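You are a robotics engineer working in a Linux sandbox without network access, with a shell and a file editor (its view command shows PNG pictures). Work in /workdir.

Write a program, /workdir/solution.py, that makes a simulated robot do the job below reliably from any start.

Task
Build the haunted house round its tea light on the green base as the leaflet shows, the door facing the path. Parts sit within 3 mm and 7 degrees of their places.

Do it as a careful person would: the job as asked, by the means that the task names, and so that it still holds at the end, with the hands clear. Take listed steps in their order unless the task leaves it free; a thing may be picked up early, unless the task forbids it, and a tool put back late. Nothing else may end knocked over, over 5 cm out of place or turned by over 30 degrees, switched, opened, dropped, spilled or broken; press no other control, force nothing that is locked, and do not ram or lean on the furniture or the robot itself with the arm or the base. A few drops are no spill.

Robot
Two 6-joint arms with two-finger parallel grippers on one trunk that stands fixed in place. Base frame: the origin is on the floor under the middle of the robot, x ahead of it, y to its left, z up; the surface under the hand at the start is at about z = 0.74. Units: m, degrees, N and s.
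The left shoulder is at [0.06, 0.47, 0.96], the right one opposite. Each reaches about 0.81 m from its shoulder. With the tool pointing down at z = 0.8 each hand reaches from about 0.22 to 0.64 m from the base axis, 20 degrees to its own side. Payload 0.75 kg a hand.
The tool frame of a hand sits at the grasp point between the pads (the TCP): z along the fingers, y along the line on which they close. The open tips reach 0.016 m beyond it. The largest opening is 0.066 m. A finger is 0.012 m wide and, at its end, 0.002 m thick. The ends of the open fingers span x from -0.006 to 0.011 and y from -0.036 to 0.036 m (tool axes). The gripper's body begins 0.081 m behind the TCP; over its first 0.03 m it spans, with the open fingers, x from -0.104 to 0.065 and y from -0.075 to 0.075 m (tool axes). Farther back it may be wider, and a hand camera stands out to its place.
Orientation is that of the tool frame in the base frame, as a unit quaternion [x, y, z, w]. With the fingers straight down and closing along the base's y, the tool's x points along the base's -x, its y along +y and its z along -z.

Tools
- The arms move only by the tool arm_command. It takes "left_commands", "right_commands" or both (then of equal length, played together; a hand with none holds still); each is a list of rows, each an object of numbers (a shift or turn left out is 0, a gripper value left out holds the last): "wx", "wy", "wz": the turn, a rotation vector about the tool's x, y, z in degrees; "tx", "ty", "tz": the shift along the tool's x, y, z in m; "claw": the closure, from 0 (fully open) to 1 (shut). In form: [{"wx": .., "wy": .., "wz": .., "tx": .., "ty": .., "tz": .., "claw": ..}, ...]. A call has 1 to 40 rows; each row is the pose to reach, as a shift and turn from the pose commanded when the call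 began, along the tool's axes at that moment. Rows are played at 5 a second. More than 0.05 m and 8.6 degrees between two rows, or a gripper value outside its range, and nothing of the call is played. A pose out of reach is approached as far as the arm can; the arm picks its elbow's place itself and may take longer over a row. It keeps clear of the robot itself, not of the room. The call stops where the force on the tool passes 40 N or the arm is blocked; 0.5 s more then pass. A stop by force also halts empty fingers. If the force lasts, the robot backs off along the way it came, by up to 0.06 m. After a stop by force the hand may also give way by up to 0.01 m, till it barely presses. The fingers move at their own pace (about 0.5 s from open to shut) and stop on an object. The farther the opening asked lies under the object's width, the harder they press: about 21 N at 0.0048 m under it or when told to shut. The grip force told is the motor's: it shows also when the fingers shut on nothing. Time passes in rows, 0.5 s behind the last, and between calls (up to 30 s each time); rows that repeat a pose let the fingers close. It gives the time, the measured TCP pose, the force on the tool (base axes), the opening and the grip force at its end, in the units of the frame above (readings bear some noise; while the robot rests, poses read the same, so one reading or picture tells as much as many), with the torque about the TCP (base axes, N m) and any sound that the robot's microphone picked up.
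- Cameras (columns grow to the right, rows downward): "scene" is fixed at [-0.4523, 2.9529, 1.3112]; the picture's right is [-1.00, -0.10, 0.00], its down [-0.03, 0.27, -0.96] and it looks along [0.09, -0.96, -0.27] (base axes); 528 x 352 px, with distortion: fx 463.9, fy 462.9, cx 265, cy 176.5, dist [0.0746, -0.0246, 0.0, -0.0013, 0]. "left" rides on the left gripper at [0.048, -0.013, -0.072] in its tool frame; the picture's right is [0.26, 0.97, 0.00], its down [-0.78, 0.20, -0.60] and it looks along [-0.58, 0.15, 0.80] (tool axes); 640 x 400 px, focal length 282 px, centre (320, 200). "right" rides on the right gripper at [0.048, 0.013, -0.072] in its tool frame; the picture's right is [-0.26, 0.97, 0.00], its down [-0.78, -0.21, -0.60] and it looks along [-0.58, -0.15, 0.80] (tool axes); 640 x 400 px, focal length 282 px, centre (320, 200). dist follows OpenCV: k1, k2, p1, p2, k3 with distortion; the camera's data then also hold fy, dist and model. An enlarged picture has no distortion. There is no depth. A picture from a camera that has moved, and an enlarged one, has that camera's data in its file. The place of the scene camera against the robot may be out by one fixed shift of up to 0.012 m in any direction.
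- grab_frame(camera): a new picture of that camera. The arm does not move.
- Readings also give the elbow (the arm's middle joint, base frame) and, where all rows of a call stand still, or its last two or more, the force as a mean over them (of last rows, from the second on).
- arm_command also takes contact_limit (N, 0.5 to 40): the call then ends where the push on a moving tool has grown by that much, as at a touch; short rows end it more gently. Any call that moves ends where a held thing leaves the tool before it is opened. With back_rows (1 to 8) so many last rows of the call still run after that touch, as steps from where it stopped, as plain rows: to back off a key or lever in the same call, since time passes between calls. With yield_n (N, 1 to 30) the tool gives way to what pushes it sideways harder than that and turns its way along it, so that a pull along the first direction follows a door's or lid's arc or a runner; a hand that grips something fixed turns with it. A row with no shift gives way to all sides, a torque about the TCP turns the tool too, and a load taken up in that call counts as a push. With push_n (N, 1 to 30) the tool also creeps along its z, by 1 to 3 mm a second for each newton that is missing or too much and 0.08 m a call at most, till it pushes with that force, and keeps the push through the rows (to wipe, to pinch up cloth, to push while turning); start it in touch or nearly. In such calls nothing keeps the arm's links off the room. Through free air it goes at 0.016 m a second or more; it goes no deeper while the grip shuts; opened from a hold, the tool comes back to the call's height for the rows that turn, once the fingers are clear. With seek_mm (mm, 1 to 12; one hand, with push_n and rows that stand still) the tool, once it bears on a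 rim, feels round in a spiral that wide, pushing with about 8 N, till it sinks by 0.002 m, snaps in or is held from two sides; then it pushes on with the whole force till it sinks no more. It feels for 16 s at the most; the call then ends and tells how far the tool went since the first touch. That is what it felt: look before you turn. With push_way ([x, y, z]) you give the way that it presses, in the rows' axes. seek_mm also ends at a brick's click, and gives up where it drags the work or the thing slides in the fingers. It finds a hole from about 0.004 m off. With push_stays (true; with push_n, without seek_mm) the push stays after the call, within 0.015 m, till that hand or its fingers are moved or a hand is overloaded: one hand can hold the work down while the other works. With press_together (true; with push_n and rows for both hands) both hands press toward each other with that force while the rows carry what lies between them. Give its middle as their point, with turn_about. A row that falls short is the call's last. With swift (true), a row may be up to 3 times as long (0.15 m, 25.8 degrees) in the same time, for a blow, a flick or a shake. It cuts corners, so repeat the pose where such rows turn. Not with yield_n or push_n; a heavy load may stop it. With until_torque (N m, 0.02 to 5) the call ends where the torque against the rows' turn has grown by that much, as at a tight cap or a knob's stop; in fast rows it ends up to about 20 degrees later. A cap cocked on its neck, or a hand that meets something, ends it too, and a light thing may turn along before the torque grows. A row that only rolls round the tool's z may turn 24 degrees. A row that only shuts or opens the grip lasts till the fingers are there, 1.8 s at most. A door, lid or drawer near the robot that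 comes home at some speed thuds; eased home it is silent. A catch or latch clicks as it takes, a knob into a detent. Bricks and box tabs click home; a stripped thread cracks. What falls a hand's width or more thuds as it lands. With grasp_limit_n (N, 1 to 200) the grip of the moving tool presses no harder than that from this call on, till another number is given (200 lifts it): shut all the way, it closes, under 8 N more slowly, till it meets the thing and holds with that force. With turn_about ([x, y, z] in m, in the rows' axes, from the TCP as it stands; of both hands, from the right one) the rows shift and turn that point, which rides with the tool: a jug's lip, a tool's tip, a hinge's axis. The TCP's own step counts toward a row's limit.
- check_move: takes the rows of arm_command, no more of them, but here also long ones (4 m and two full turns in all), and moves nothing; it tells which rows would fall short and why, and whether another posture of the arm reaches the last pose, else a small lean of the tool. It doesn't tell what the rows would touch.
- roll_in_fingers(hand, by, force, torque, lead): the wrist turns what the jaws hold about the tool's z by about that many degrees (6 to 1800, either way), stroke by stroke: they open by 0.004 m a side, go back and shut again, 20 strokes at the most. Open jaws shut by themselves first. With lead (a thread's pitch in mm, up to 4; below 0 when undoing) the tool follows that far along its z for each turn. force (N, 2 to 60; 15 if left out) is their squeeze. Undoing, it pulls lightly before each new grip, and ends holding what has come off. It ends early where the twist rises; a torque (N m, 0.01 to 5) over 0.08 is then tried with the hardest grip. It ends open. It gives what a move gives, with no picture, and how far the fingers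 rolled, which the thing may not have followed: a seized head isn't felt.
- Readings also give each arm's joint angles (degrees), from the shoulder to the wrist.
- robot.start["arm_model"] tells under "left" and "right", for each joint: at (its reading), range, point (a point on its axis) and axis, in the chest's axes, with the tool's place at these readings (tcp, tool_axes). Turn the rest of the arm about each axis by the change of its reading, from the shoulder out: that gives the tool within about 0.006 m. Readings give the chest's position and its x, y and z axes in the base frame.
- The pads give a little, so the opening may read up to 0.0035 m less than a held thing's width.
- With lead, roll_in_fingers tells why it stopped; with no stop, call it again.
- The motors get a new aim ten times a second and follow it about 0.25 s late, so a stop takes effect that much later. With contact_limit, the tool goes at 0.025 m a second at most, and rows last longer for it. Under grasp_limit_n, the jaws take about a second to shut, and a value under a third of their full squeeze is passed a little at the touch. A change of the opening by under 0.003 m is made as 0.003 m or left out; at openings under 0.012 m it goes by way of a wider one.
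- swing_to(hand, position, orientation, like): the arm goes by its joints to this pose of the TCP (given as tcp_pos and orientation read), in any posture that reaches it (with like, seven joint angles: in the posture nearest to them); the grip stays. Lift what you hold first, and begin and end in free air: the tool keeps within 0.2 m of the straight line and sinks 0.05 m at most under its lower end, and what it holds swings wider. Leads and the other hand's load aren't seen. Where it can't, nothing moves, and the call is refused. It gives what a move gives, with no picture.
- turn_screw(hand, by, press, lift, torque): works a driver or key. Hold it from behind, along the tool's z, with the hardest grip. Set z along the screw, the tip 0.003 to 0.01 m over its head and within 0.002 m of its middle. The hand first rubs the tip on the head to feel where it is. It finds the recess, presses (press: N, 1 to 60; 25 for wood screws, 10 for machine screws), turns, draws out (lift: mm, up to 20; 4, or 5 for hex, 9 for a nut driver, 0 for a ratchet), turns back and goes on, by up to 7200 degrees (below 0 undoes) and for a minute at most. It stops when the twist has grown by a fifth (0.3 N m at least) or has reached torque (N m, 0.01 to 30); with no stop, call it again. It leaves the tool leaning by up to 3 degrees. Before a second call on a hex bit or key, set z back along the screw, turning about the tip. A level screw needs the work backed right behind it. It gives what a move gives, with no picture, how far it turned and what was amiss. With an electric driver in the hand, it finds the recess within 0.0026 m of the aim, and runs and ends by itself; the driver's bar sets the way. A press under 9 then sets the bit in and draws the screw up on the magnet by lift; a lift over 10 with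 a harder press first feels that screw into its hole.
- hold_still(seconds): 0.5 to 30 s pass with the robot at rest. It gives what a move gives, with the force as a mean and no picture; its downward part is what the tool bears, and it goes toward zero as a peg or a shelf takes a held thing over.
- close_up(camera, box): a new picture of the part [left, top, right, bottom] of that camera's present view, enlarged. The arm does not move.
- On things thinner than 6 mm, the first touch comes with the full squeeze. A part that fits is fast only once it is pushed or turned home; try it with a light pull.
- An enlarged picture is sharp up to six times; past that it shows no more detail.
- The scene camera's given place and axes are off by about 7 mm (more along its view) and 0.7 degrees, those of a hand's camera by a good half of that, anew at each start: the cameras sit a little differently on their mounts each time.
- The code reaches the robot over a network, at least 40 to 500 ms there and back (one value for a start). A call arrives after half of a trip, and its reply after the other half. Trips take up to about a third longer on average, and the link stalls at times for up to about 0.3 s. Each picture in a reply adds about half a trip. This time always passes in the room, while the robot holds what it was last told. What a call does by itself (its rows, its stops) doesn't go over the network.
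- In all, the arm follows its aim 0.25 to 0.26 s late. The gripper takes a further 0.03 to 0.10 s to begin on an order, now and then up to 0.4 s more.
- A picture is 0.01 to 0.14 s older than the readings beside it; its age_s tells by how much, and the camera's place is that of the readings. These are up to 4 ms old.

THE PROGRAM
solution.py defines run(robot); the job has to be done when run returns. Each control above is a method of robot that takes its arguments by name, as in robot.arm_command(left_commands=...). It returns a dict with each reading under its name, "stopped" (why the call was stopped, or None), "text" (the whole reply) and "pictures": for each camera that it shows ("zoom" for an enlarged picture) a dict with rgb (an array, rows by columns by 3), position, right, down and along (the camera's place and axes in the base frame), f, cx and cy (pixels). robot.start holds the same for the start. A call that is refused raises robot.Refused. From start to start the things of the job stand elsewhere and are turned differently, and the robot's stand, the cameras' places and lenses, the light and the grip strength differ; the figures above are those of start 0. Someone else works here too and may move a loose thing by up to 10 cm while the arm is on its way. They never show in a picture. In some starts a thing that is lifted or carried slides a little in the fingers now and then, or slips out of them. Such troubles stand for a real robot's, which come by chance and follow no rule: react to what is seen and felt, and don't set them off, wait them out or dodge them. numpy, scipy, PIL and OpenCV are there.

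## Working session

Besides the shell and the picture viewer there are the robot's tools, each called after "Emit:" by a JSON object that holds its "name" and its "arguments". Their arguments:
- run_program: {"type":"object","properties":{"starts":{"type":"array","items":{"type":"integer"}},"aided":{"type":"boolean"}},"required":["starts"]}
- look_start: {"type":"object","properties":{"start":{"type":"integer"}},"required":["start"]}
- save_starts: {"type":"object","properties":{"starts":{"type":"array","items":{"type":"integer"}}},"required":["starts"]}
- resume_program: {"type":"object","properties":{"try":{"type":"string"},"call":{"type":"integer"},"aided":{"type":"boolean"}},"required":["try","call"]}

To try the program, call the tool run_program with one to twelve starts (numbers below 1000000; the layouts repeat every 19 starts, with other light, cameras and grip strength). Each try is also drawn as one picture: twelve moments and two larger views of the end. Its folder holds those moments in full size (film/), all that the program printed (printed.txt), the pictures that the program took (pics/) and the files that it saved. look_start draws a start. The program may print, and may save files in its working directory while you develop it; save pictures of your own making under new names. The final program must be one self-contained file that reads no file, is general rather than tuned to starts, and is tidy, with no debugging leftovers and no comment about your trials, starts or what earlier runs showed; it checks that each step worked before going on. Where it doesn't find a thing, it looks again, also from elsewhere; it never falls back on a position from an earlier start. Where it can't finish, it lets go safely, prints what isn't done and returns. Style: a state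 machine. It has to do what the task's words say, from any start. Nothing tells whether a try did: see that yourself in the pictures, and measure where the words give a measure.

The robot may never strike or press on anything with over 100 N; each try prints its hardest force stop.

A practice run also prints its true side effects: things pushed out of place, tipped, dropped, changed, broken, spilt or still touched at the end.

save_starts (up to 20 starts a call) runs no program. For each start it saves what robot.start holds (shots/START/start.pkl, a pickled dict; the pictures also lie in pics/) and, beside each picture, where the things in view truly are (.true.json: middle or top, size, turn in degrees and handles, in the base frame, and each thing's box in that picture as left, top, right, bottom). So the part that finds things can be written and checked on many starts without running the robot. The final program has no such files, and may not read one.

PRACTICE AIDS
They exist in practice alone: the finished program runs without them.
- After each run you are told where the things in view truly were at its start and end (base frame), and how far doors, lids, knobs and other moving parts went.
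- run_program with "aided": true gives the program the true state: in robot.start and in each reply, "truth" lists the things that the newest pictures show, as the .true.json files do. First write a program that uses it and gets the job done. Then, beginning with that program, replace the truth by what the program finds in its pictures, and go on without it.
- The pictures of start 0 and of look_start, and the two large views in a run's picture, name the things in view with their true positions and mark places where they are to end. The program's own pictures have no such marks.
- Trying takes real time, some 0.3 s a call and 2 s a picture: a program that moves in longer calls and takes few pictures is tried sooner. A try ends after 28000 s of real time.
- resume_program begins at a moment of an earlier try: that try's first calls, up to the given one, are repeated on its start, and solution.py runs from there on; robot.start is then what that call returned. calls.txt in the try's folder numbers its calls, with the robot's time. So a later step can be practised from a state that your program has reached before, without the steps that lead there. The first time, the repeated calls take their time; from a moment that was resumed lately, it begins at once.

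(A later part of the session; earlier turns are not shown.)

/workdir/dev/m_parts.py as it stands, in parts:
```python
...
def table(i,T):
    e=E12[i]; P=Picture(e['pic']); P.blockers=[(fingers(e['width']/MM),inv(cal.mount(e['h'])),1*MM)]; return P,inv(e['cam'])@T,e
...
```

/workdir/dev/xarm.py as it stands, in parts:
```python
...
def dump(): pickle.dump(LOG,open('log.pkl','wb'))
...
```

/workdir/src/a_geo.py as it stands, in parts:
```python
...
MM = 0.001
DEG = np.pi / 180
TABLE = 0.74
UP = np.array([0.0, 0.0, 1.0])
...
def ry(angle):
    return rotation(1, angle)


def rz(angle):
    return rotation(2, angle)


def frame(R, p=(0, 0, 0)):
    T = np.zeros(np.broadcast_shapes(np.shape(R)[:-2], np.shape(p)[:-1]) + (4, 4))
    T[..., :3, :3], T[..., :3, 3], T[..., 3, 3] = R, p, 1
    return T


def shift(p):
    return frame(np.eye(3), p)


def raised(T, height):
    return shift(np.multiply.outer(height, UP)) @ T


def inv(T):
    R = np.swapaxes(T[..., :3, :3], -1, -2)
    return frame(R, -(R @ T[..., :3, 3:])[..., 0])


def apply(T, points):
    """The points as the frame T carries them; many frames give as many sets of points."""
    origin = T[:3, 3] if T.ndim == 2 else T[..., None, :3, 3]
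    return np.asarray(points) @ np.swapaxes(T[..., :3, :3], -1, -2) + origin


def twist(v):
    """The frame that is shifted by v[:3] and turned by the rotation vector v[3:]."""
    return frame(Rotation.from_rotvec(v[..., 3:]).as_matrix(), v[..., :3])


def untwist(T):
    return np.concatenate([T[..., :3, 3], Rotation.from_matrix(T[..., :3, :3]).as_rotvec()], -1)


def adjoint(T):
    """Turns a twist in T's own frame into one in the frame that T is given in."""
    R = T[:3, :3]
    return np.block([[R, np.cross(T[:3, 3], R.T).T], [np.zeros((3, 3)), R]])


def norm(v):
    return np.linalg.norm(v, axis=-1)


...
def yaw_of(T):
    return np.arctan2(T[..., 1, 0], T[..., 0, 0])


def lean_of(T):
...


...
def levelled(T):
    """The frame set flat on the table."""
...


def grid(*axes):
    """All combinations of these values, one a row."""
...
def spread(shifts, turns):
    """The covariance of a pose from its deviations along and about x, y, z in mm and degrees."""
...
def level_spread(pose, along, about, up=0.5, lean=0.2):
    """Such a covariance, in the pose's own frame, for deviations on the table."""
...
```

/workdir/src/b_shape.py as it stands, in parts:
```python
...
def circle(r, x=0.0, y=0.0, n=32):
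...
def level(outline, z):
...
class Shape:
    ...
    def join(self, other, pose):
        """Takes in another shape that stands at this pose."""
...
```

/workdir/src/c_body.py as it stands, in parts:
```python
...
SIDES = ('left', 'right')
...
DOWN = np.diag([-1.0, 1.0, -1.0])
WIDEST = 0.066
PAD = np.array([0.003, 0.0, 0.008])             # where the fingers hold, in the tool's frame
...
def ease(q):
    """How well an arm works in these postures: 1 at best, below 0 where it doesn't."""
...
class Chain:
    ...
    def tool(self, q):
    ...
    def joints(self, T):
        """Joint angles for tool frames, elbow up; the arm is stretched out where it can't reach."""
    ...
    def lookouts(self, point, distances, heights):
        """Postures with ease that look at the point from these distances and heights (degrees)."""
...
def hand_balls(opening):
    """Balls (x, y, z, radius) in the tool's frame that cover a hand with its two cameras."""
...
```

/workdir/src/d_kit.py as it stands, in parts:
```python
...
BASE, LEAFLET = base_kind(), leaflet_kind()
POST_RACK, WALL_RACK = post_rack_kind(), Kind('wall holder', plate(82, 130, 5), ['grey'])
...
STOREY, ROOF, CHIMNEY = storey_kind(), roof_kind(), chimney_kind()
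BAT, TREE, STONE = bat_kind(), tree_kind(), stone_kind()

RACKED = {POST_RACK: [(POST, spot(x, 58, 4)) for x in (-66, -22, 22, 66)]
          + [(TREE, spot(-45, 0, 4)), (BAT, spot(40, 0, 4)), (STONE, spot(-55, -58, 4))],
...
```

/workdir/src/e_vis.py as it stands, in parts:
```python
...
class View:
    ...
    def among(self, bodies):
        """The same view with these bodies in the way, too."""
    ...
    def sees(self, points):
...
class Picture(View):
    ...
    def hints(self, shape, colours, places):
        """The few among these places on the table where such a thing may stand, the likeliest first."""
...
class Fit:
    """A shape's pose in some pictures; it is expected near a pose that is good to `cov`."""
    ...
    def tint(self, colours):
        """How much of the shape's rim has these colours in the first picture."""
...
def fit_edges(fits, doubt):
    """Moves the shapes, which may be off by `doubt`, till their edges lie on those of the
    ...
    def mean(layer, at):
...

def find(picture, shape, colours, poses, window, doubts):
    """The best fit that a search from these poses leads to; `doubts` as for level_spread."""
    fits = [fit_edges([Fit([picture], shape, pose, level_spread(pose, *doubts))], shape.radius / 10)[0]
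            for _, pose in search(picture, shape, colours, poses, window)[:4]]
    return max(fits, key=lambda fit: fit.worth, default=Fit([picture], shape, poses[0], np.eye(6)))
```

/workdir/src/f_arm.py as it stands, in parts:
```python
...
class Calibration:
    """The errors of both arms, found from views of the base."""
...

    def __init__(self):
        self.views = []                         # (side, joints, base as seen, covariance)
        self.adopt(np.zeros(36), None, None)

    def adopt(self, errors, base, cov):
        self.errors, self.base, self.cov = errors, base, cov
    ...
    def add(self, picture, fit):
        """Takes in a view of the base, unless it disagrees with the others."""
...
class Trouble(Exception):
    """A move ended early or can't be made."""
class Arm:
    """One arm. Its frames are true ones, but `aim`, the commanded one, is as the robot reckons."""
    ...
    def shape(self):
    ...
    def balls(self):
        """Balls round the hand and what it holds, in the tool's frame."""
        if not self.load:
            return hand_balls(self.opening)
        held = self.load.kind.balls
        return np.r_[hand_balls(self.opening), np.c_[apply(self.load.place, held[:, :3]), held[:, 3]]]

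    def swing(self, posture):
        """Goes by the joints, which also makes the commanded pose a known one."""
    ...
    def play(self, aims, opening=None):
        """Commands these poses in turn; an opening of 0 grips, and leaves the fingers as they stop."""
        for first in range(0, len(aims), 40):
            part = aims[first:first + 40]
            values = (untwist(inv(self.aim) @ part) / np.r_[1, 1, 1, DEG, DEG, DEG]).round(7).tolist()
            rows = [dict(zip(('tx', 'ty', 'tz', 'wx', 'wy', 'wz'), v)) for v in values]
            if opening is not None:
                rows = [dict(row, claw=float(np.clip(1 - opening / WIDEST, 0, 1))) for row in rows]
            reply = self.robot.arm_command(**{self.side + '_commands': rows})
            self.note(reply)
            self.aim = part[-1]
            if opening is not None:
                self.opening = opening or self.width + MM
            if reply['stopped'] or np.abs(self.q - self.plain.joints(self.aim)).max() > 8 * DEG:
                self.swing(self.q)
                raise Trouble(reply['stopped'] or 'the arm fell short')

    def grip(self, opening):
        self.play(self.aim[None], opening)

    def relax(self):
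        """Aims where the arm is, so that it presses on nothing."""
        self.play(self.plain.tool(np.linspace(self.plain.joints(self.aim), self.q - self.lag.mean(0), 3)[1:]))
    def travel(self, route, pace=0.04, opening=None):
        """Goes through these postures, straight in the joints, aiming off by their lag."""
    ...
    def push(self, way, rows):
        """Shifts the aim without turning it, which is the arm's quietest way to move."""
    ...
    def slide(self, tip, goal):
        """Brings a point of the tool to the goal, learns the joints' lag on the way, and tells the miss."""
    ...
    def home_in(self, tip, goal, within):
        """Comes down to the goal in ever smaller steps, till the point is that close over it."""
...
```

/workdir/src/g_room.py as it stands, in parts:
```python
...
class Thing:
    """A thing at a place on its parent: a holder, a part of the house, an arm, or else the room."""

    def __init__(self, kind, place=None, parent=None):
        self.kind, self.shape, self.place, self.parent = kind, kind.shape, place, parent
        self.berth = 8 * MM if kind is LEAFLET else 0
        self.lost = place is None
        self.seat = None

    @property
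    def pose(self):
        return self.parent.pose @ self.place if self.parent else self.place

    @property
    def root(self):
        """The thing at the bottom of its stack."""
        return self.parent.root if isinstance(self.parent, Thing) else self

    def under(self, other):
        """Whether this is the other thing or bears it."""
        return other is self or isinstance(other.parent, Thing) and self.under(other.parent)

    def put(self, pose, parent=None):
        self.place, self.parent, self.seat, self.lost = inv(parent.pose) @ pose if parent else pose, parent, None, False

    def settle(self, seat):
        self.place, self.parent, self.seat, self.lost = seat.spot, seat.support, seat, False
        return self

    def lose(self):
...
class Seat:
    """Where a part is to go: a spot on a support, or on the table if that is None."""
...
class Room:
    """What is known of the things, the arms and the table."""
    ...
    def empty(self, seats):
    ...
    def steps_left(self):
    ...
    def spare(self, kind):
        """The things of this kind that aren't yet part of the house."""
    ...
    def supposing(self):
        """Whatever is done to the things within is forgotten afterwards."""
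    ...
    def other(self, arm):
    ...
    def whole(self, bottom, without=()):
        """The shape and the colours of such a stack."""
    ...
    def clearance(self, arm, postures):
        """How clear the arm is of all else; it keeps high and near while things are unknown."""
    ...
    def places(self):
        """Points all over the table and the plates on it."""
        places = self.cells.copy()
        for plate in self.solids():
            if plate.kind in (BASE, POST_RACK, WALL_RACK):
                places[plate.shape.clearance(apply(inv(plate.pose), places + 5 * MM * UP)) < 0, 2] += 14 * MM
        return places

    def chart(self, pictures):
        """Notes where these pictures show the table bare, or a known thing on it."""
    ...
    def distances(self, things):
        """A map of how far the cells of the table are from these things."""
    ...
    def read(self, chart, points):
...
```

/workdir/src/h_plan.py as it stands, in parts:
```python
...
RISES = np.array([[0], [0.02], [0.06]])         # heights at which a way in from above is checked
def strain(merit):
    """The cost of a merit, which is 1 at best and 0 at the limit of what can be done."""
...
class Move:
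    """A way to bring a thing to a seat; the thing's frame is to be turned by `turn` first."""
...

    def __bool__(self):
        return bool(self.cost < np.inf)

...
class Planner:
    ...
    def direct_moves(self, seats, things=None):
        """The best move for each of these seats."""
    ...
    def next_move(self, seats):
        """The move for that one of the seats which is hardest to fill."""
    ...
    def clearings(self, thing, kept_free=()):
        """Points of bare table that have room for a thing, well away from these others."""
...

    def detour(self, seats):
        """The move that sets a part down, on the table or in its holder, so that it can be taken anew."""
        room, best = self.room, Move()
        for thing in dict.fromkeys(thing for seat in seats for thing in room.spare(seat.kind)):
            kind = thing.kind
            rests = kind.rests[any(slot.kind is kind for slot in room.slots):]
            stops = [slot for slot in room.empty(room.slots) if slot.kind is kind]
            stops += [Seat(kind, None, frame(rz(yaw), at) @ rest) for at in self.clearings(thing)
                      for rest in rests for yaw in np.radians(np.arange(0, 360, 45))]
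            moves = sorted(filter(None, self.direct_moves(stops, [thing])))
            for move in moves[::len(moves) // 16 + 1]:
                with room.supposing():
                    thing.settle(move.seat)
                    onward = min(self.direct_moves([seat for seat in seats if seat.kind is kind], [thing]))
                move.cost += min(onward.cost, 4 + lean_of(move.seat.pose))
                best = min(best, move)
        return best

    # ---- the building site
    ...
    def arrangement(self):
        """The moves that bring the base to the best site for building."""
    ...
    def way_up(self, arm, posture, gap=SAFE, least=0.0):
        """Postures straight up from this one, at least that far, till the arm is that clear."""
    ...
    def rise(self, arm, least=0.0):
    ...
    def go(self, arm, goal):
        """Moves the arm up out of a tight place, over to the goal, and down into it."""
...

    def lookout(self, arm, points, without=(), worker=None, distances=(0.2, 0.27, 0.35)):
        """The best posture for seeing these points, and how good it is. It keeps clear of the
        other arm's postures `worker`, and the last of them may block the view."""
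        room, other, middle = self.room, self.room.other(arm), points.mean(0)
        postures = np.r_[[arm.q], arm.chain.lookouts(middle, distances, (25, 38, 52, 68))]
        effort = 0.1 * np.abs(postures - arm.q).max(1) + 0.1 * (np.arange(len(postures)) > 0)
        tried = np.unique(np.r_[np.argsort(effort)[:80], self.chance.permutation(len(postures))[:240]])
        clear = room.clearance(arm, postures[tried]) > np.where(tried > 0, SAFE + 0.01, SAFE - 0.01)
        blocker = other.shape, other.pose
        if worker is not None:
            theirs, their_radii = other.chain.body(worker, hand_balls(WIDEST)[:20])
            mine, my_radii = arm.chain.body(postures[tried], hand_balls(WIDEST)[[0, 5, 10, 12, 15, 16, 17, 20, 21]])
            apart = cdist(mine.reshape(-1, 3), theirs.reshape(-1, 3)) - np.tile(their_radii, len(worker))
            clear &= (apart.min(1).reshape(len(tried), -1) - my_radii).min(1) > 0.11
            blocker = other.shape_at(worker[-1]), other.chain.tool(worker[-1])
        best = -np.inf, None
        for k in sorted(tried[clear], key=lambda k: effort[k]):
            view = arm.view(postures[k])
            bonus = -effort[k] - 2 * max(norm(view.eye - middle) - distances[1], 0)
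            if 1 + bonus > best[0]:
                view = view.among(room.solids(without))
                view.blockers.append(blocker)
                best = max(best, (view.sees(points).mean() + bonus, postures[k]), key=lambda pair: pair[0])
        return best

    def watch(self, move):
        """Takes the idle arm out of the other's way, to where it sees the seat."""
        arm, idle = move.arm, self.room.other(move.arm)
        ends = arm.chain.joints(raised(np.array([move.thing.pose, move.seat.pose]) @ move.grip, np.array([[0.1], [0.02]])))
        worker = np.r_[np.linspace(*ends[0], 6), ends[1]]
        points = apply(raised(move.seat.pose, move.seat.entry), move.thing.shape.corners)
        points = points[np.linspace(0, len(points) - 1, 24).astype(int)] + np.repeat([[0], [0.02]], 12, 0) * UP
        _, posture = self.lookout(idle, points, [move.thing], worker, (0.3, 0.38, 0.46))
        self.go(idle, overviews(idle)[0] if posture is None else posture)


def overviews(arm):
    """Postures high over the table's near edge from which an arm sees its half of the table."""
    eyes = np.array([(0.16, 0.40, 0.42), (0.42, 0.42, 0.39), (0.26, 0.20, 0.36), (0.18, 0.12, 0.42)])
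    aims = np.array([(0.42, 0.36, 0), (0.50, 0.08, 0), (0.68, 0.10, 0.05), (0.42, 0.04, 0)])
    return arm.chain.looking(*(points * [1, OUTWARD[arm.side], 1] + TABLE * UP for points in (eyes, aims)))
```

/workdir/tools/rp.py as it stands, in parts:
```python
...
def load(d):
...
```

```bash
cd /workdir/src && python - <<'E'
def sub(f,a,b,n=1):
    s=open(f).read(); assert a in s,(f,a); open(f,'w').write(s.replace(a,b) if n==0 else s.replace(a,b,n))
sub('f_arm.py','''        if not self.load:
            return hand_balls(self.opening)
''','''        if not self.load:
            return np.unique(np.r_[hand_balls(self.opening), hand_balls(WIDEST)], axis=0)
''')
sub('f_arm.py','''            if reply['stopped'] or np.abs(self.q - self.plain.joints(self.aim)).max() > 8 * DEG:
                self.swing(self.q)
                raise Trouble(reply['stopped'] or 'the arm fell short')
''','''            if reply['stopped'] or np.abs(self.q - self.plain.joints(self.aim)).max() > 8 * DEG:
                self.swing(self.q)
                raise Trouble(reply['stopped'] or 'the arm fell short')
            if self.load and not self.holds():
                raise Trouble(f'the {self.load.kind.name} has slipped out')

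    def holds(self):
        return self.width > max(1.5 * MM, 0.5 * self.opening - MM)
''')
sub('f_arm.py','''    def __init__(self):
        self.views = [] ''','''    def __init__(self):
        self.forget()

    def forget(self):
        self.views = [] ''')
sub('h_plan.py','''    def __bool__(self):''','''    @property
    def pick(self):
        return self.thing.pose @ self.turn @ self.grip

    def __bool__(self):''')
sub('h_plan.py','''    def detour(self, seats):
        """The move that sets a part down, on the table or in its holder, so that it can be taken anew."""
        room, best = self.room, Move()
        for thing in dict.fromkeys(thing for seat in seats for thing in room.spare(seat.kind)):
            kind = thing.kind
            rests = kind.rests[any(slot.kind is kind for slot in room.slots):]
            stops = [slot for slot in room.empty(room.slots) if slot.kind is kind]
            stops += [Seat(kind, None, frame(rz(yaw), at) @ rest) for at in self.clearings(thing)
                      for rest in rests for yaw in np.radians(np.arange(0, 360, 45))]
            moves = sorted(filter(None, self.direct_moves(stops, [thing])))
            for move in moves[::len(moves) // 16 + 1]:
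                with room.supposing():
                    thing.settle(move.seat)
                    onward = min(self.direct_moves([seat for seat in seats if seat.kind is kind], [thing]))
                move.cost += min(onward.cost, 4 + lean_of(move.seat.pose))
                best = min(best, move)
        return best
''','''    def stops(self, thing):
        """Seats for setting a part down a while: in its holder, or on the table, where tall ones lie."""
        room, kind = self.room, thing.kind
        rests = [rest for rest in kind.rests if apply(rest, kind.shape.corners)[:, 2].max() < 0.04 or kind is STOREY]
        return [slot for slot in room.empty(room.slots) if slot.kind is kind] + [
            Seat(kind, None, frame(rz(yaw), at) @ rest)
            for at in self.clearings(thing) for rest in rests for yaw in np.radians(np.arange(0, 360, 45))]

    def detour(self, seats):
        """The move that sets a part down so that it can be taken anew."""
        room, best = self.room, Move()
        for thing in dict.fromkeys(thing for seat in seats for thing in room.spare(seat.kind)):
            moves = sorted(filter(None, self.direct_moves(self.stops(thing), [thing])))
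            for move in moves[::len(moves) // 16 + 1]:
                with room.supposing():
                    thing.settle(move.seat)
                    onward = min(self.direct_moves([seat for seat in seats if seat.kind is thing.kind], [thing]))
                move.cost += min(onward.cost, HOPEFUL + lean_of(move.seat.pose))
                best = min(best, move)
        return best

    def onward(self, arm, seats, slack):
        """The best way to bring what the arm holds to one of these seats."""
        thing, best = arm.load, Move()
        grips, balls = inv(thing.place @ thing.kind.turns), hand_balls(min(arm.opening + slack, WIDEST))
        for seat in seats:
            if seat.kind is thing.kind:
                tools = raised(seat.pose @ grips, np.r_[RISES, [[seat.entry + 0.04]]])
                gaps = self.room.gaps(apply(tools, balls[:, :3]), balls[:, 3], self.room.solids([thing]))
                costs = strain(ease(arm.chain.joints(tools)).min(0) + 0.05) + strain(gaps.min(0) / (6 * MM) + 0.4)
                costs += 0.3 * (np.arange(len(grips)) > 0)
                k = costs.argmin()
                best = min(best, Move(costs[k], arm, thing, seat, thing.kind.turns[k], grips[k], arm.opening, slack))
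        return best
''')
sub('h_plan.py',"RISES = ","HOPEFUL = 6.0                                   # the cost of a move from which no way on is known\nRISES = ")
sub('h_plan.py','''    def lookout(self, arm, points, without=(), worker=None, distances=(0.2, 0.27, 0.35)):
        """The best posture for seeing these points, and how good it is. It keeps clear of the
        other arm's postures `worker`, and the last of them may block the view."""''','''    def lookout(self, arm, points, distances, without=(), worker=None, used=()):
        """How well these points can be seen at best, and the posture for it. It shuns the eye
        points `used` and the other arm's postures `worker`, the last of which may block the view."""''')
sub('h_plan.py','''            bonus = -effort[k] - 2 * max(norm(view.eye - middle) - distances[1], 0)
''','''            bonus = -effort[k] - 2 * max(norm(view.eye - middle) - distances[1], 0)
            bonus -= sum(max(1 - norm(view.eye - eye) / 0.18, 0) for eye in used)
''')
s=open('h_plan.py').read()
a=s.index('    def watch(self, move):'); b=s.index('def overviews')
s=s[:a]+'''    def watch(self, move, used=()):
        """Takes the idle arm out of the other's way, to where it sees the seat."""
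        arm, idle = move.arm, self.room.other(move.arm)
        ends = arm.chain.joints(raised(np.array([move.pick, move.seat.pose @ move.grip]), np.array([[0.1], [0.02]])))
        worker = np.r_[np.linspace(*ends[0], 6), ends[1]]
        points = Thing(move.thing.kind, raised(move.seat.pose, move.seat.entry)).points(24)
        points[::2] += 0.03 * UP
        _, posture = self.lookout(idle, points, (0.3, 0.38, 0.46), [move.thing], worker, used)
        self.go(idle, overviews(idle)[0] if posture is None else posture)

    def hover(self, move):
        """The posture over a pick from which the hand's own camera sees the thing best."""
        arm, points = move.arm, move.thing.points()
        starts = arm.chain.joints(move.pick @ shift(np.outer([0, -0.025, -0.05], UP)))
        postures = [self.way_up(arm, q, least=0.02)[-1] for k, q in enumerate(starts) if k == 0 or ease(q) > 0]
        return max(postures, key=lambda q: round(arm.view(q).sees(points).mean(), 1))


'''+s[b:]
open('h_plan.py','w').write(s)
E
cat > i_scout.py <<'E'
from h_plan import *
#---
# ---------------------------------------------------------------- finding things

class Scout:
    """Finds the things and keeps the room's knowledge of them true."""

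    SURE = 5.5                                  # the worth of a fit that needs no closer look

    def __init__(self, room, planner):
        self.room, self.planner = room, planner
        self.refuted = []

    def look(self, arm, points=None, border=0.0):
        return arm.picture(points, border).among([self.room.other(arm)])

    def fit(self, things, pictures, covs, doubt):
        """Fits these things together, each with what it bears."""
        room, fits = self.room, []
        for thing, cov in zip(things, covs):
            others = room.solids(room.stack(thing, things))
            fits.append(Fit([picture.among(others) for picture in pictures], room.whole(thing, things)[0], thing.pose, cov))
        return fit_edges(fits, doubt)

    def refit(self, thing, picture):
        """Corrects the pose of a thing that stands about where it is thought to; tells if it does."""
        fit, = self.fit([thing], [picture], [level_spread(thing.pose, 4, 4, 0.7, 0.4)], 3 * MM)
        if not fit.good:
            poses = shift(thing.pose[:3, 3]) @ frame(rz(np.radians(np.arange(-45, 46, 7.5))) @ thing.pose[:3, :3])
            fit = find(fit.pictures[0], fit.shape, self.room.whole(thing)[1], poses, 0.02, (10, 10, 0.7, 0.4))
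        if fit.good:
            thing.put(fit.pose)
        return fit.good

    # ---- lost things

    def match(self, picture, thing, at, rests, window):
        """The best fit of a thing that lies near this point in one of these ways."""
        kind, (shape, colours) = thing.kind, self.room.whole(thing)
        yaws = np.radians(np.arange(-120, -59, 10) if kind is LEAFLET else np.arange(0, 360, 12))
        poses = [frame(rz(yaw), at) @ rest for rest in rests
                 for yaw in yaws[:len(yaws) if lean_of(rest) > DEG else len(yaws) // len(kind.turns) + 1]]
        return find(picture, shape, colours, poses, window, (30, 10, 1, 0.5))

    def candidates(self, thing, pictures):
        """Fits of a lost thing in wide pictures, the best first."""
        room, (shape, colours), found = self.room, self.room.whole(thing), []
        views, places = [picture.among(room.solids()) for picture in pictures], room.places()
        solids = [other for other in room.solids() if other.kind not in PLATES or other.kind.colours[0] in colours]
        fits = [self.match(view, thing, at, thing.kind.rests, 0.5 * shape.radius)
                for picture, view in zip(pictures, views) for at in picture.among(solids).hints(shape, colours, places)]
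        for fit in sorted(fits, key=lambda fit: -fit.worth):
            known = [other.pose for other in found] + [pose for kind, pose in self.refuted if kind is thing.kind]
            if len(found) < 5 and all(norm(pose[:3, 3] - fit.pose[:3, 3]) > 0.012 for pose in known):
                views.sort(key=lambda view: view is not fit.pictures[0])
                found += fit_edges([Fit(list(views), shape, fit.pose, level_spread(fit.pose, 5, 5, 1, 0.5))], 3 * MM)
        return sorted(found, key=lambda fit: -fit.worth)

    def close_look(self, points, without, used=()):
        """An enlarged picture of these points by the arm that is best placed for it."""
        options = [(*self.planner.lookout(arm, points, (0.22, 0.32, 0.42), without, None, used), arm)
                   for arm in self.room.arms if not arm.load]
        _, posture, arm = max(options, key=lambda option: option[0])
        if posture is not None:
            self.planner.go(arm, posture)
        return self.look(arm, points, 0.025)

    def confirm(self, thing, pose):
        """Looks closely whether the thing lies there, and how."""
        room, kind = self.room, thing.kind
        thing.put(pose)
        stack, middle = room.stack(thing), apply(pose, kind.shape.middle)
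        at = np.r_[middle[:2], apply(pose, kind.shape.corners)[:, 2].min()]
        view = self.close_look(thing.points(), stack).among(room.solids(stack))
        fits = [self.match(view, thing, at, [rest], 0.02) for rest in kind.rests]
        fit = max(fits, key=lambda fit: fit.worth + 0.3 * (fit is fits[0]))
        thing.put(fit.pose)
        if not (fit.good and fit.worth > 2 and fit.tint(room.whole(thing)[1]) > 0.45):
            self.refuted.append((kind, pose))
            thing.lose()

    def seek(self, thing, pictures):
        """Looks for a lost thing in these pictures, and then closely at what resembles it."""
        for fit in self.candidates(thing, pictures)[:2]:
            if thing.lost and fit.worth > self.SURE:
                thing.put(fit.pose)
            elif thing.lost and fit.worth > -1 and fit.tint(self.room.whole(thing)[1]) > 0.35:
                self.confirm(thing, fit.pose)

    def sweep(self, near):
        """Yields wide pictures from ever new places: first round this point, then all over the table."""
        arms, used = self.room.arms, []
        yield [self.look(arm) for arm in arms]
        for point in [near] * 2 + list(level(grid((0.35, 0.58), (0, -0.3, 0.3)), TABLE)) + [near] * 2:
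            patch, pictures = level(circle(0.07, *point[:2], 12), TABLE + 0.016), []
            for arm in arms:
                merit, posture = self.planner.lookout(arm, patch, (0.22, 0.3, 0.4), used=used)
                if merit > 0:
                    self.planner.go(arm, posture)
                    pictures.append(self.look(arm))
                    used = used[-5:] + [pictures[-1].eye]
            yield pictures

    # ---- calibration

    def study(self, calibration, picture):
        """Adds the base as this picture shows it to the calibration; tells whether it agrees."""
        base = self.room.base
        poses = base.pose @ frame(rz(np.radians([0, -4, 4, -8, 8])))
        fit = find(picture, BASE.shape, BASE.colours, poses, 0.04, (20, 4, 20, 4))
        agrees = fit.share > 0.85 and fit.count > 100 and calibration.add(picture, fit)
        if agrees:
            base.put(calibration.base)
        return agrees

    def calibrate(self, calibration, arm):
        """Views the base from the postures that tell the most about the arm's errors."""
        room, used, wanted = self.room, [], 5
        while wanted and len(used) < 9:
            corners = apply(room.base.pose, BASE.shape.corners)
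            postures = arm.chain.lookouts(corners.mean(0), (0.27, 0.33, 0.4, 0.48), (40, 52, 64, 78))
            postures = postures[room.clearance(arm, postures) > 0.05]
            posture = max(postures, key=lambda q: calibration.worth(arm.side, q) - 0.5 * np.abs(q - arm.q).max()
                          - 9 * any(np.abs(q - other).max() < 25 * DEG for other in used))
            used.append(posture)
            self.planner.go(arm, posture)
            wanted -= self.study(calibration, self.look(arm, corners, 0.03))
        self.planner.go(arm, overviews(arm)[0])
        return wanted == 0

    # ---- parts in the hand and in the house

    def sight(self, move):
        """Measures the held part and its seat's support together; tells whether each was seen."""
        arm, thing, support = move.arm, move.thing, move.seat.support
        things = [thing] + [support] * bool(support)
        points = np.vstack([each.points() for each in things])
        pictures = [self.look(arm), self.look(self.room.other(arm), points, 0.012)]
        pad = adjoint(inv(thing.place) @ shift(PAD))
        covs = [pad @ spread((3, 1, 3), (2, 5, 2)) @ pad.T] + [level_spread(each.pose, 3, 2, 0.7, 0.4) for each in things[1:]]
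        fits = self.fit(things, pictures, covs, 2.5 * MM)
        if fits[0].share < 0.75:
            thing.put(self.slid(fits[0], arm.pose @ shift(PAD), covs[0]).pose, arm)
        if support and not fits[1].good:
            self.refit(support.root, pictures[1])
        if min(fit.share for fit in fits) < 0.75:
            fits = self.fit(things, pictures, covs, 2 * MM)
        for each, fit in zip(things, fits):
            if fit.good:
                each.correct(fit.pose)
        return fits[0].good, fits[-1].good or not support

    def slid(self, fit, pad, cov):
        """The best fit of a held part that may have slid and turned between the pads."""
        best = fit
        for x, z, turn in grid((0, -4 * MM, 4 * MM), (0, 4 * MM, 9 * MM), np.radians([0, -9, 9, -20, 20])):
            pose = pad @ frame(ry(turn), (x, 0, z)) @ inv(pad) @ fit.expected
            if best.share < 0.8:
                best = max(best, *fit_edges([Fit(fit.pictures, fit.shape, pose, cov)], 3 * MM), key=lambda fit: fit.worth)
        return best

    def gauge(self, parts, pictures):
        """For each of these parts of the house: whether it is seen, its pose, and whether it sits well."""
        things = list(dict.fromkeys([part.parent for part in parts] + parts))
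        covs = [spread(3, 3) if thing in parts else level_spread(thing.pose, 3, 2, 0.7, 0.4) for thing in things]
        fits = dict(zip(things, self.fit(things, pictures, covs, 2.5 * MM)))
        found = []
        for part in parts:
            fit, below = fits[part], fits[part.parent]
            middle = shift(part.shape.middle)
            off = untwist(inv((below if below.good else part.parent).pose @ part.seat.spot @ middle) @ fit.pose @ middle)
            found.append((fit.good, fit.pose, norm(off[:3]) < 2.5 * MM and norm(off[3:]) < 6 * DEG))
        return found
E
cat > j_build.py <<'E'
from i_scout import *
#---
# ---------------------------------------------------------------- the job

class Builder:
    """The state machine: each state does one step, checks it, and returns the next state."""

    PATIENCE = 12                               # setbacks borne before the next part sits
    NUDGES = np.array([(0, 0), (0, 0), (1, 0), (-1, 0), (0, 1), (0, -1)]) * 0.9 * MM

    def __init__(self, robot):
        self.refused, self.calibration = robot.Refused, Calibration()
        self.room = Room([Arm(robot, side, self.calibration) for side in SIDES])
        self.planner = Planner(self.room)
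        self.scout = Scout(self.room, self.planner)
        self.pictures = []                      # wide ones, not yet searched
        self.chores = None                      # the moves that make the site ready, once planned
        self.move, self.setbacks, self.ending = Move(), 0, False

    def run(self):
        state = self.survey
        while state:
            try:
                state = state()
            except (Trouble, self.refused) as trouble:
                state = self.setback(trouble, self.recover)

    def setback(self, reason, state):
        print(f'Setback: {reason}')
        self.setbacks += 1
        if self.setbacks > self.PATIENCE + 4:
            return self.report
        return self.give_up if self.setbacks > self.PATIENCE and not self.ending else state

    # ---- getting to know the table

    def survey(self):
        """Takes wide pictures of the whole table."""
        self.calibration.forget()
        self.pictures = []
        for thing in self.room.things:
            thing.lost = thing.parent is None
        for arm in self.room.arms:
            arm.swing(overviews(arm)[0])
        for arm in self.room.arms:
            for posture in overviews(arm)[::-1]:
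                arm.travel([posture])
                self.pictures.append(self.scout.look(arm))
        return self.find_base

    def find_base(self):
        base = self.room.base
        for pictures in itertools.chain([self.pictures], self.scout.sweep(self.room.cells.mean(0))):
            fits = [self.scout.match(picture, base, at, BASE.rests, 0.06, (20, 4, 20, 4)) for picture in pictures
                    for at in picture.hints(BASE.shape, BASE.colours, self.room.cells)]
            fit = max(fits, key=lambda fit: fit.worth, default=None)
            if fit and fit.worth > 4:
                base.put(levelled(fit.pose))
                return self.calibrate
        return self.give_up

    def calibrate(self):
        """Finds the arms' errors from views of the base."""
        for picture in self.pictures:
            self.scout.study(self.calibration, picture)
        if not all(self.scout.calibrate(self.calibration, arm) for arm in self.room.arms):
            return self.setback('the views of the base disagree', self.survey)
        for picture in self.pictures:
            chain = self.calibration.chains[picture.side]
            picture.put(chain.tool(picture.q), chain.mount)
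        return self.search

    def search(self):
        """Looks for all that is lost."""
        room, lost = self.room, [thing for thing in self.room.things if thing.lost]
        near = next((thing.pose[:3, 3] for thing in lost if thing.place is not None), room.cells.mean(0))
        first, self.pictures, self.scout.refuted = [self.pictures] * bool(self.pictures), [], []
        if self.chores:
            self.chores = None
        for pictures in itertools.chain(first, self.scout.sweep(near)):
            for thing in lost:
                if thing.lost:
                    self.scout.seek(thing, pictures)
            room.chart(pictures)
            if not any(thing.lost for thing in lost):
                return self.choose
        return self.give_up

    # ---- moving a thing

    def choose(self):
        """Decides what to move next."""
        room, planner = self.room, self.planner
        if any(thing.lost for thing in room.things):
            return self.search
        if any(arm.load for arm in room.arms):
            return self.carry
        if not room.steps_left():
            return self.inspect
        fresh = self.chores is None
        if fresh:
            self.chores = planner.arrangement()
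        seats = room.steps_left()[0]
        self.move = self.chores[0] if self.chores else planner.next_move(seats) or planner.detour(seats)
        if self.move.cost >= HOPEFUL and not fresh:
            self.chores = None
            return self.choose
        return self.approach if self.move else self.give_up

    def approach(self):
        """Brings the hand over the thing and looks whether that is still where it was."""
        move, planner = self.move, self.planner
        arm, root, before = move.arm, move.thing.root, move.pick
        planner.watch(move)
        planner.go(arm, planner.hover(move))
        if not self.scout.refit(root, self.scout.look(arm, root.points(), 0.03)):
            root.lose()
            return self.setback(f'the {root.kind.name} is not where it was', self.search)
        moved = untwist(inv(before) @ move.pick)
        if norm(moved[:3]) > 6 * MM or norm(moved[3:]) > 8 * DEG:
            self.chores = None if self.chores else self.chores
            return self.setback(f'the {root.kind.name} has moved', self.choose)
        return self.grasp

    def grasp(self):
        move = self.move
        arm, thing, goal = move.arm, move.thing, move.pick
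        arm.grip(move.opening)
        self.planner.go(arm, arm.chain.joints(raised(goal, 12 * MM)))
        arm.home_in(PAD, apply(goal, PAD), min(MM, (move.opening - move.width) / 6))
        if norm(apply(arm.pose, PAD) - apply(goal, PAD)) < 4 * MM:
            arm.grip(0)
            if max(move.width - 4 * MM, 1.5 * MM) < arm.width < move.width + 2.5 * MM:
                self.take(move)
                return self.drag if thing is self.room.base else self.carry
            if arm.width < 1.5 * MM and self.setbacks > 1:
                thing.lose()
            arm.grip(move.opening)
        self.withdraw(arm)
        return self.setback(f'the {thing.kind.name} was not gripped well', self.choose)

    def take(self, move):
        """Notes how the hand holds the thing, which the pads have centred and lined up."""
        arm, thing = move.arm, move.thing
        slip = untwist(inv(shift(PAD)) @ inv(arm.pose) @ move.pick @ shift(PAD)) * [1, 0, 1, 0, 1, 0]
        thing.put(arm.pose @ shift(PAD) @ twist(slip) @ inv(move.grip @ shift(PAD)), arm)
        arm.load = thing

    def drag(self):
        """Slides the base over the table."""
        move = self.move
        move.arm.travel(move.arm.chain.joints(move.way[1:] @ inv(move.thing.place)), 0.009)
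        move.arm.relax()
        return self.release

    def carry(self):
        """Brings the held part over its seat, or else over one that this hold allows."""
        planner, arm = self.planner, self.move.arm
        slack = max(self.move.opening - self.move.width, planner.TIGHT)
        wanted = [] if self.ending else [[self.move.seat], self.room.steps_left()[0]]
        for seats in itertools.chain(wanted, map(planner.stops, [arm.load])):
            move = planner.onward(arm, seats, slack) or planner.onward(arm, seats, planner.TIGHT)
            if move:
                break
        else:
            raise Trouble(f'there is no place for the {arm.load.kind.name}')
        move.thing.place, move.turn, self.move = move.thing.place @ move.turn, np.eye(4), move
        planner.rise(arm)
        planner.watch(move)
        planner.go(arm, arm.chain.joints(raised(move.seat.pose @ move.grip, move.seat.entry + 0.03)))
        return self.aim

    def aim(self):
        """Measures the part against its seat."""
        move, used = self.move, []
        for _ in range(3):
            part_seen, seat_seen = self.scout.sight(move)
            if part_seen and seat_seen:
                return self.insert if self.planner.onward(move.arm, [move.seat], self.planner.TIGHT) else self.carry
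            used.append(self.room.other(move.arm).view().eye)
            self.planner.watch(move, used)
        if seat_seen:
            return self.insert
        move.seat.support.root.lose()
        return self.setback(f'the {move.seat.support.kind.name} is not where it was', self.search)

    def insert(self):
        """Lowers the part into its seat and feels whether it goes all the way."""
        arm, thing, seat = self.move.arm, self.move.thing, self.move.seat
        tip, goal = thing.place[:3, 3], seat.pose[:3, 3] + np.r_[self.NUDGES[self.setbacks % len(self.NUDGES)], 0]

        def height():
            return apply(arm.pose, tip)[2] - goal[2]

        arm.travel(arm.chain.joints(raised(seat.pose @ inv(thing.place), seat.entry + np.array([24, 14]) * MM)), 0.008)
        arm.home_in(tip, goal + (seat.entry + 2.5 * MM) * UP, 0.45 * MM)
        pressed = 0.0
        while height() > 1.2 * MM and pressed < 12 * MM:
            before, step = height(), min(height() + 3 * MM, 17 * MM)
            if before < seat.entry - 8 * MM and before > 14 * MM:
                arm.slide(tip, np.r_[goal[:2], goal[2] + before - step])
            else:
                arm.push(-step * UP, int(step / (3 * MM)) + 1)
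            pressed = max(pressed + step - (before - height()), 0)
        seated = height() < 2 * MM
        arm.push(pressed * UP, 2)
        if seated:
            return self.release
        self.planner.rise(arm, 0.02)
        return self.setback(f'the {thing.kind.name} did not go in', self.carry)

    def release(self):
        move = self.move
        arm, thing = move.arm, move.thing
        if thing is self.room.base:
            thing.put(levelled(thing.pose))
        else:
            thing.settle(move.seat)
        arm.load = None
        arm.grip(move.opening)
        self.withdraw(arm)
        if self.chores and thing is self.chores[0].thing:
            self.chores.pop(0)
        return self.give_up if self.ending else self.check

    def withdraw(self, arm):
        self.planner.rise(arm, 0.02)
        arm.grip(WIDEST)

    def check(self):
        """Looks whether the thing has stayed where it was put."""
        scout, arm, thing = self.scout, self.move.arm, self.move.thing
        if not thing.parent:
            if not scout.refit(thing, scout.look(arm, thing.points(), 0.03)):
                thing.lose()
            return self.choose
        points = np.r_[thing.points(), thing.parent.points()]
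        pictures = [scout.look(arm), scout.look(self.room.other(arm), points, 0.012)]
        for more in (2, 1, 0):
            (seen, pose, sits), = scout.gauge([thing], pictures)
            if seen and sits:
                self.setbacks *= thing in self.room.spare(thing.kind)
                return self.choose
            if more:
                pictures.append(scout.close_look(points, [thing, thing.parent], [picture.eye for picture in pictures]))
        if seen:
            thing.put(pose)
        else:
            thing.lose()
        return self.setback(f'the {thing.kind.name} does not sit well', self.choose)

    # ---- the end, and trouble

    def inspect(self):
        """Looks the whole house over from two sides."""
        room, scout = self.room, self.scout
        house, pictures = room.stack(room.base), []
        points = np.vstack([thing.points(8) for thing in house])
        for _ in range(2):
            pictures.append(scout.close_look(points, house, [picture.eye for picture in pictures]))
        for part, (seen, pose, sits) in zip(house[1:], scout.gauge(house[1:], pictures)):
            if seen and not sits and room.stack(part) == [part] and part.kind in (CHIMNEY, BAT, TREE, STONE):
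                part.put(pose)
                return self.setback(f'the {part.kind.name} has shifted', self.choose)
        return self.park

    def recover(self):
        """Frees the arms after a move that went wrong."""
        for arm in self.room.arms:
            if arm.load and (arm.load is self.room.base or not arm.holds()):
                arm.load.lose()
                arm.load, opening = None, arm.opening + self.planner.TIGHT
                arm.grip(min(opening, WIDEST))
            self.planner.rise(arm, 0.02)
            if not arm.load:
                arm.grip(WIDEST)
        if self.ending:
            return self.give_up
        return self.choose if self.calibration.views else self.survey

    def give_up(self):
        """Sets down what a hand still holds."""
        self.ending = True
        return self.carry if any(arm.load for arm in self.room.arms) else self.park

    def park(self):
        self.ending = True
        for arm in self.room.arms:
            self.planner.go(arm, overviews(arm)[0])
        return self.report

    def report(self):
        missing = [seat.kind.name for step in self.room.steps_left() for seat in step]
        print('Not done: ' + ', '.join(missing) + '.' if missing else 'The house is built.')


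def run(robot):
    Builder(robot).run()
E
python - <<'E'
def sub(f,a,b,n=1):
    s=open(f).read(); assert a in s,(f,a); open(f,'w').write(s.replace(a,b) if n==0 else s.replace(a,b,n))
sub('i_scout.py','def match(self, picture, thing, at, rests, window):','def match(self, picture, thing, at, rests, window, doubts=(30, 10, 1, 0.5)):')
sub('i_scout.py','poses, window, (30, 10, 1, 0.5))','poses, window, doubts)')
sub('e_vis.py','''    @property
    def worth(self):''','''    @property
    def good(self):
        return self.share > 0.62 and self.count > 30

    @property
    def worth(self):''')
sub('g_room.py','''    def settle(self, seat):''','''    def correct(self, pose):
        self.place = inv(self.parent.pose) @ pose if self.parent else pose

    def settle(self, seat):''')
sub('g_room.py',"        self.place, self.parent, self.seat, self.lost = inv(parent.pose) @ pose if parent else pose, parent, None, False\n","        self.parent, self.seat, self.lost = parent, None, False\n        self.correct(pose)\n")
sub('g_room.py',"in (BASE, POST_RACK, WALL_RACK)","in PLATES")
sub('d_kit.py',"RACKED = {","PLATES = BASE, POST_RACK, WALL_RACK\nRACKED = {")
sub('h_plan.py',"worker = np.r_[np.linspace(*ends[0], 6), ends[1]]","worker = np.r_[np.linspace(*ends[0], 6), ends[1]]")
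E
cat > build.sh <<'E'
#!/bin/bash
# build.sh [dev]  -> ../solution.py
cd /workdir/src; (cat a_geo.py; for f in b_shape.py c_body.py d_kit.py e_vis.py f_arm.py g_room.py h_plan.py i_scout.py j_build.py ${1:+z_record.py}; do echo; echo; sed '0,/^#---/d' $f; done) > ../solution.py
E
cat > z_record.py <<'E'
#---
import pickle as _pickle, traceback as _tb, time as _time
_run = run
_T = []
class _Recorder:
    def __init__(self, robot):
        self.robot, self.Refused, self.start = robot, robot.Refused, robot.start
        self.log = [('start', {}, self.strip(robot.start))]
    def strip(self, r):
        r = dict(r); r['pictures'] = {k: {a: b for a, b in p.items() if a != 'rgb'} for k, p in (r.get('pictures') or {}).items()}
        return r
    def __getattr__(self, name):
        def call(**kw):
            try: r = getattr(self.robot, name)(**kw)
            except self.Refused as e:
                self.log.append((name, kw, str(e))); _note('REFUSED ' + str(e)[:200]); raise
            self.log.append((name, kw, self.strip(r)))
            if r.get('stopped'): _note('STOPPED ' + str(r['stopped'])[:200])
            return r
        return call
def _note(text):
    _T.append(f'{len(_REC.log) - 1:4d} {text}')
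def _v(a, k=1000, n=1): return '[' + ' '.join(f'{x * k:.{n}f}' for x in a) + ']'
def _wrap(cls, name, after=None, before=None):
    plain = getattr(cls, name)
    def wrapped(self, *a, **k):
        memo = before(self, *a, **k) if before else None
        out = plain(self, *a, **k)
        if after: after(self, out, memo, *a, **k)
        return out
    setattr(cls, name, wrapped)
def _state(name):
    def before(self):
        m = self.move
        t = next((r['time_s'] for _, _, r in _REC.log[::-1] if isinstance(r, dict) and 'time_s' in r), 0)
        _note(f'== {name} t={t:.0f} cpu={_time.process_time():.0f}' + (f' {m.thing.kind.name} {m.arm.side} cost {m.cost:.2f} tilt {lean_of(m.seat.pose @ m.grip @ frame(DOWN)) / DEG:.0f} w {m.width * 1000:.0f}+{(m.opening - m.width) * 1000:.0f} at {_v(m.thing.pose[:3, 3])} {yaw_of(m.thing.pose) / DEG:.0f} to {_v(m.seat.pose[:3, 3])}' if name == 'approach' else '') + (f' width {m.arm.width * 1000:.1f}' if name in ('carry', 'drag', 'aim') else ''))
    _wrap(Builder, name, before=before)
for _n in 'survey find_base calibrate search choose approach grasp drag carry aim insert release check inspect recover give_up park report'.split(): _state(_n)
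def _f(fit): 
    d = untwist(inv(fit.expected) @ fit.pose)
    return f's{fit.share:.2f} n{fit.count} d{_v(d[:3])}{_v(d[3:], 1 / DEG)}'
_wrap(Builder, 'setback', before=lambda s, r, st: _note(f'SETBACK {r}'))
_wrap(Scout, 'fit', lambda s, out, m, things, *a: [_note(f'   fit {t.kind.name}: {_f(f)}') for t, f in zip(things, out)])
_wrap(Scout, 'refit', lambda s, out, m, t, p: _note(f'   refit {t.kind.name} {out} {_v(t.pose[:3, 3])} {yaw_of(t.pose) / DEG:.1f} lean {lean_of(t.pose) / DEG:.1f}'))
_wrap(Scout, 'study', lambda s, out, m, c, p: _note(f'   study {p.side} {out}'))
_wrap(Scout, 'slid', lambda s, out, m, *a: _note(f'   slid {_f(out)}'))
_wrap(Scout, 'gauge', lambda s, out, m, parts, p: _note('   gauge ' + ' '.join(f'{int(a)}{int(c)}' for a, b, c in out)))
_wrap(Scout, 'candidates', lambda s, out, m, t, p: _note(f'   cand {t.kind.name} ' + ' | '.join(f'{_v(f.pose[:3, 3], n=0)} l{lean_of(f.pose) / DEG:.0f} s{f.share:.2f} w{f.worth:.1f} t{f.tint(s.room.whole(t)[1]):.2f}' for f in out[:3])))
_wrap(Scout, 'confirm', lambda s, out, m, t, p: _note(f'   confirm {t.kind.name} {not t.lost} {_v(t.pose[:3, 3])} {yaw_of(t.pose) / DEG:.0f} l{lean_of(t.pose) / DEG:.0f}'))
_wrap(Scout, 'match', lambda s, out, m, p, t, at, rests, w, *a: w == 0.02 and _note(f'      match l{lean_of(out.pose) / DEG:.0f} s{out.share:.2f} n{out.count} w{out.worth:.1f} t{out.tint(s.room.whole(t)[1]):.2f}'))
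_TIP = {}
def _homed(s, out, m, tip, goal, within):
    _TIP[s.side] = tip, goal
    _note(f'   homed {_v(apply(s.pose, tip) - goal, n=2)} in {len(_REC.log) - m}')
_wrap(Arm, 'home_in', _homed, lambda s, *a: (_TIP.pop(s.side, None), len(_REC.log))[1])
_wrap(Arm, 'push', lambda s, out, m, way, rows: s.side in _TIP and _note(f'   push {_v(way)} -> {_v(apply(s.pose, _TIP[s.side][0]) - _TIP[s.side][1], n=2)}'))
def run(robot):
    global _REC
    _REC = rec = _Recorder(robot)
    try: _run(rec)
    except Exception: print(_tb.format_exc()[-900:]); _note(_tb.format_exc())
    finally:
        if not hasattr(robot, 'until') or not isinstance(robot.until, int):
            _pickle.dump(rec.log, open('log.pkl', 'wb')); open('trace.txt', 'w').write('\n'.join(_T) + '\n')
E
./build.sh dev && cd .. && python -c "import solution" && python -m pyflakes solution.py 2>&1 | head
```

```text
python3.13: No module named pyflakes
```

```bash
cd /workdir/src && sed -i "s/if not hasattr(robot, 'until') or not isinstance(robot.until, int):/if type(robot).__name__ != 'Replay':/" z_record.py && ./build.sh dev
```

```text
(no output)
```

Emit:
{"name": "run_program", "arguments": {"starts": [22,25]}}

```text
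start 22: the program ran to its end; ended at 1312 s after 749 calls; force stops 0; side effects: none; picture: runs/020_start22/film.png
truly, at the start (base frame, m): graveyard base middle [0.329, 0.127, 0.749], turned 114.0 degrees; battery tea light middle [0.372, 0.426, 0.758], turned 29.0 degrees; window wall middle [0.385, 0.33, 0.776], turned -75.0 degrees; window wall middle [0.354, 0.322, 0.776], turned -75.0 degrees; window wall middle [0.323, 0.314, 0.776], turned -75.0 degrees; door wall middle [0.292, 0.306, 0.776], turned -75.0 degrees; grooved corner post middle [0.502, -0.065, 0.782], turned -95.0 degrees; grooved corner post middle [0.499, -0.109, 0.782], turned -95.0 degrees; grooved corner post middle [0.495, -0.152, 0.782], turned -95.0 degrees; grooved corner post middle [0.492, -0.196, 0.782], turned -95.0 degrees; upper storey middle [0.535, 0.275, 0.768], turned 172.0 degrees; slate roof middle [0.582, 0.423, 0.758], turned -11.0 degrees; chimney middle [0.496, 0.032, 0.756], turned -143.0 degrees; chimney middle [0.286, -0.175, 0.756], turned -170.0 degrees; roof bat middle [0.436, -0.166, 0.775], turned -95.0 degrees; gravestone middle [0.386, -0.066, 0.766], turned -95.0 degrees
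truly, at the end (base frame, m): graveyard base middle [0.333, 0.057, 0.749], turned -159.0 degrees; window wall middle [0.307, 0.025, 0.786], turned -69.0 degrees; window wall middle [0.374, 0.052, 0.786], turned -69.0 degrees; window wall middle [0.354, 0.005, 0.786], turned -158.0 degrees; door wall middle [0.328, 0.072, 0.786], turned -158.0 degrees; grooved corner post middle [0.388, 0.018, 0.782], turned -159.0 degrees; grooved corner post middle [0.32, -0.008, 0.782], turned -158.0 degrees; grooved corner post middle [0.294, 0.059, 0.782], turned 22.0 degrees; upper storey middle [0.341, 0.038, 0.842], turned -158.0 degrees; slate roof middle [0.341, 0.038, 0.882], turned -159.0 degrees; chimney middle [0.366, 0.047, 0.906], turned -69.0 degrees; chimney middle [0.317, 0.029, 0.906], turned -68.0 degrees; roof bat middle [0.342, 0.038, 0.921], turned -158.0 degrees; gravestone middle [0.382, -0.069, 0.766], turned -96.0 degrees; earring box middle [0.287, -0.375, 0.748], turned -84.0 degrees; wall holder middle [0.337, 0.319, 0.747], turned -75.0 degrees
Setback: the post did not go in
Setback: the post did not go in
Setback: the post did not go in
Setback: the post did not go in
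Setback: the right arm finds no free way
Setback: the right arm finds no free way
Setback: the post did not go in
Setback: the post did not go in
Setback: the right arm finds no free way
Setback: the right arm finds no free way
Setback: the right arm finds no free way
Setback: the right arm finds no free way
Setback: the post did not go in
Setback: the left arm finds no free way
Setback: the left arm finds no free way
Setback: the left arm finds no free way
Setback: the right arm finds no free way
Setback: the chimney did not go in
Setback: the chimney did not go in
Setback: the right arm finds no free way
Setback: the right arm finds no free way
Setback: the right arm finds no free way
Setback: the right arm finds no free way
Setback: the right arm finds no free way
Setback: the right arm finds no free way
Setback: the right arm finds no free way
Setback: the right arm finds no free way
Setback: the right arm finds no free way
Setback: the right arm finds no free way
Setback: the right arm finds no free way
Setback: the right arm finds no free way
Setback: the right arm finds no free way
Not done: gravestone.

start 25: the program ran to its end; ended at 964 s after 623 calls; force stops 0; side effects: none; picture: runs/020_start25/film.png
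truly, at the start (base frame, m): graveyard base middle [0.397, 0.054, 0.749], turned 106.0 degrees; battery tea light middle [0.288, 0.225, 0.758], turned -159.0 degrees; window wall middle [0.486, 0.264, 0.776], turned -92.0 degrees; window wall middle [0.454, 0.265, 0.776], turned -92.0 degrees; window wall middle [0.422, 0.266, 0.776], turned -92.0 degrees; door wall middle [0.39, 0.267, 0.776], turned -92.0 degrees; grooved corner post middle [0.436, -0.15, 0.782], turned -99.0 degrees; grooved corner post middle [0.43, -0.193, 0.782], turned -99.0 degrees; grooved corner post middle [0.423, -0.237, 0.782], turned -99.0 degrees; grooved corner post middle [0.416, -0.28, 0.782], turned -99.0 degrees; upper storey middle [0.637, 0.224, 0.768], turned -113.0 degrees; slate roof middle [0.508, 0.394, 0.758], turned 171.0 degrees; chimney middle [0.548, -0.055, 0.756], turned -142.0 degrees; chimney middle [0.513, -0.368, 0.756], turned -125.0 degrees; roof bat middle [0.363, -0.246, 0.775], turned -99.0 degrees; gravestone middle [0.32, -0.143, 0.766], turned -99.0 degrees
truly, at the end (base frame, m): graveyard base middle [0.337, 0.001, 0.749], turned 3.0 degrees; battery tea light middle [0.336, 0.022, 0.772], turned -166.0 degrees; window wall middle [0.301, 0.019, 0.786], turned 93.0 degrees; door wall middle [0.339, -0.015, 0.786], turned 3.0 degrees; grooved corner post middle [0.299, 0.055, 0.782], turned 3.0 degrees; grooved corner post middle [0.374, -0.013, 0.782], turned 3.0 degrees; grooved corner post middle [0.302, -0.017, 0.782], turned 3.0 degrees; upper storey middle [0.337, 0.021, 0.842], turned -177.0 degrees; slate roof middle [0.338, 0.021, 0.882], turned -177.0 degrees; chimney middle [0.312, 0.021, 0.906], turned -177.0 degrees; chimney middle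 [0.363, 0.022, 0.906], turned 3.0 degrees; roof bat middle [0.359, -0.249, 0.775], turned -100.0 degrees; gravestone middle [0.319, -0.145, 0.766], turned -100.0 degrees; dead tree middle [0.375, -0.165, 0.778], turned -100.0 degrees; earring box middle [0.337, -0.475, 0.748], turned -84.0 degrees; post holder middle [0.366, -0.209, 0.747], turned -100.0 degrees
Setback: the tea light did not go in
Setback: the post did not go in
Setback: the post did not go in
Setback: the post did not go in
Setback: the window wall did not go in
Setback: the left arm finds no free way
Setback: the roof did not go in
Setback: the chimney does not sit well
Not done: chimney, bat, tree, gravestone.
```

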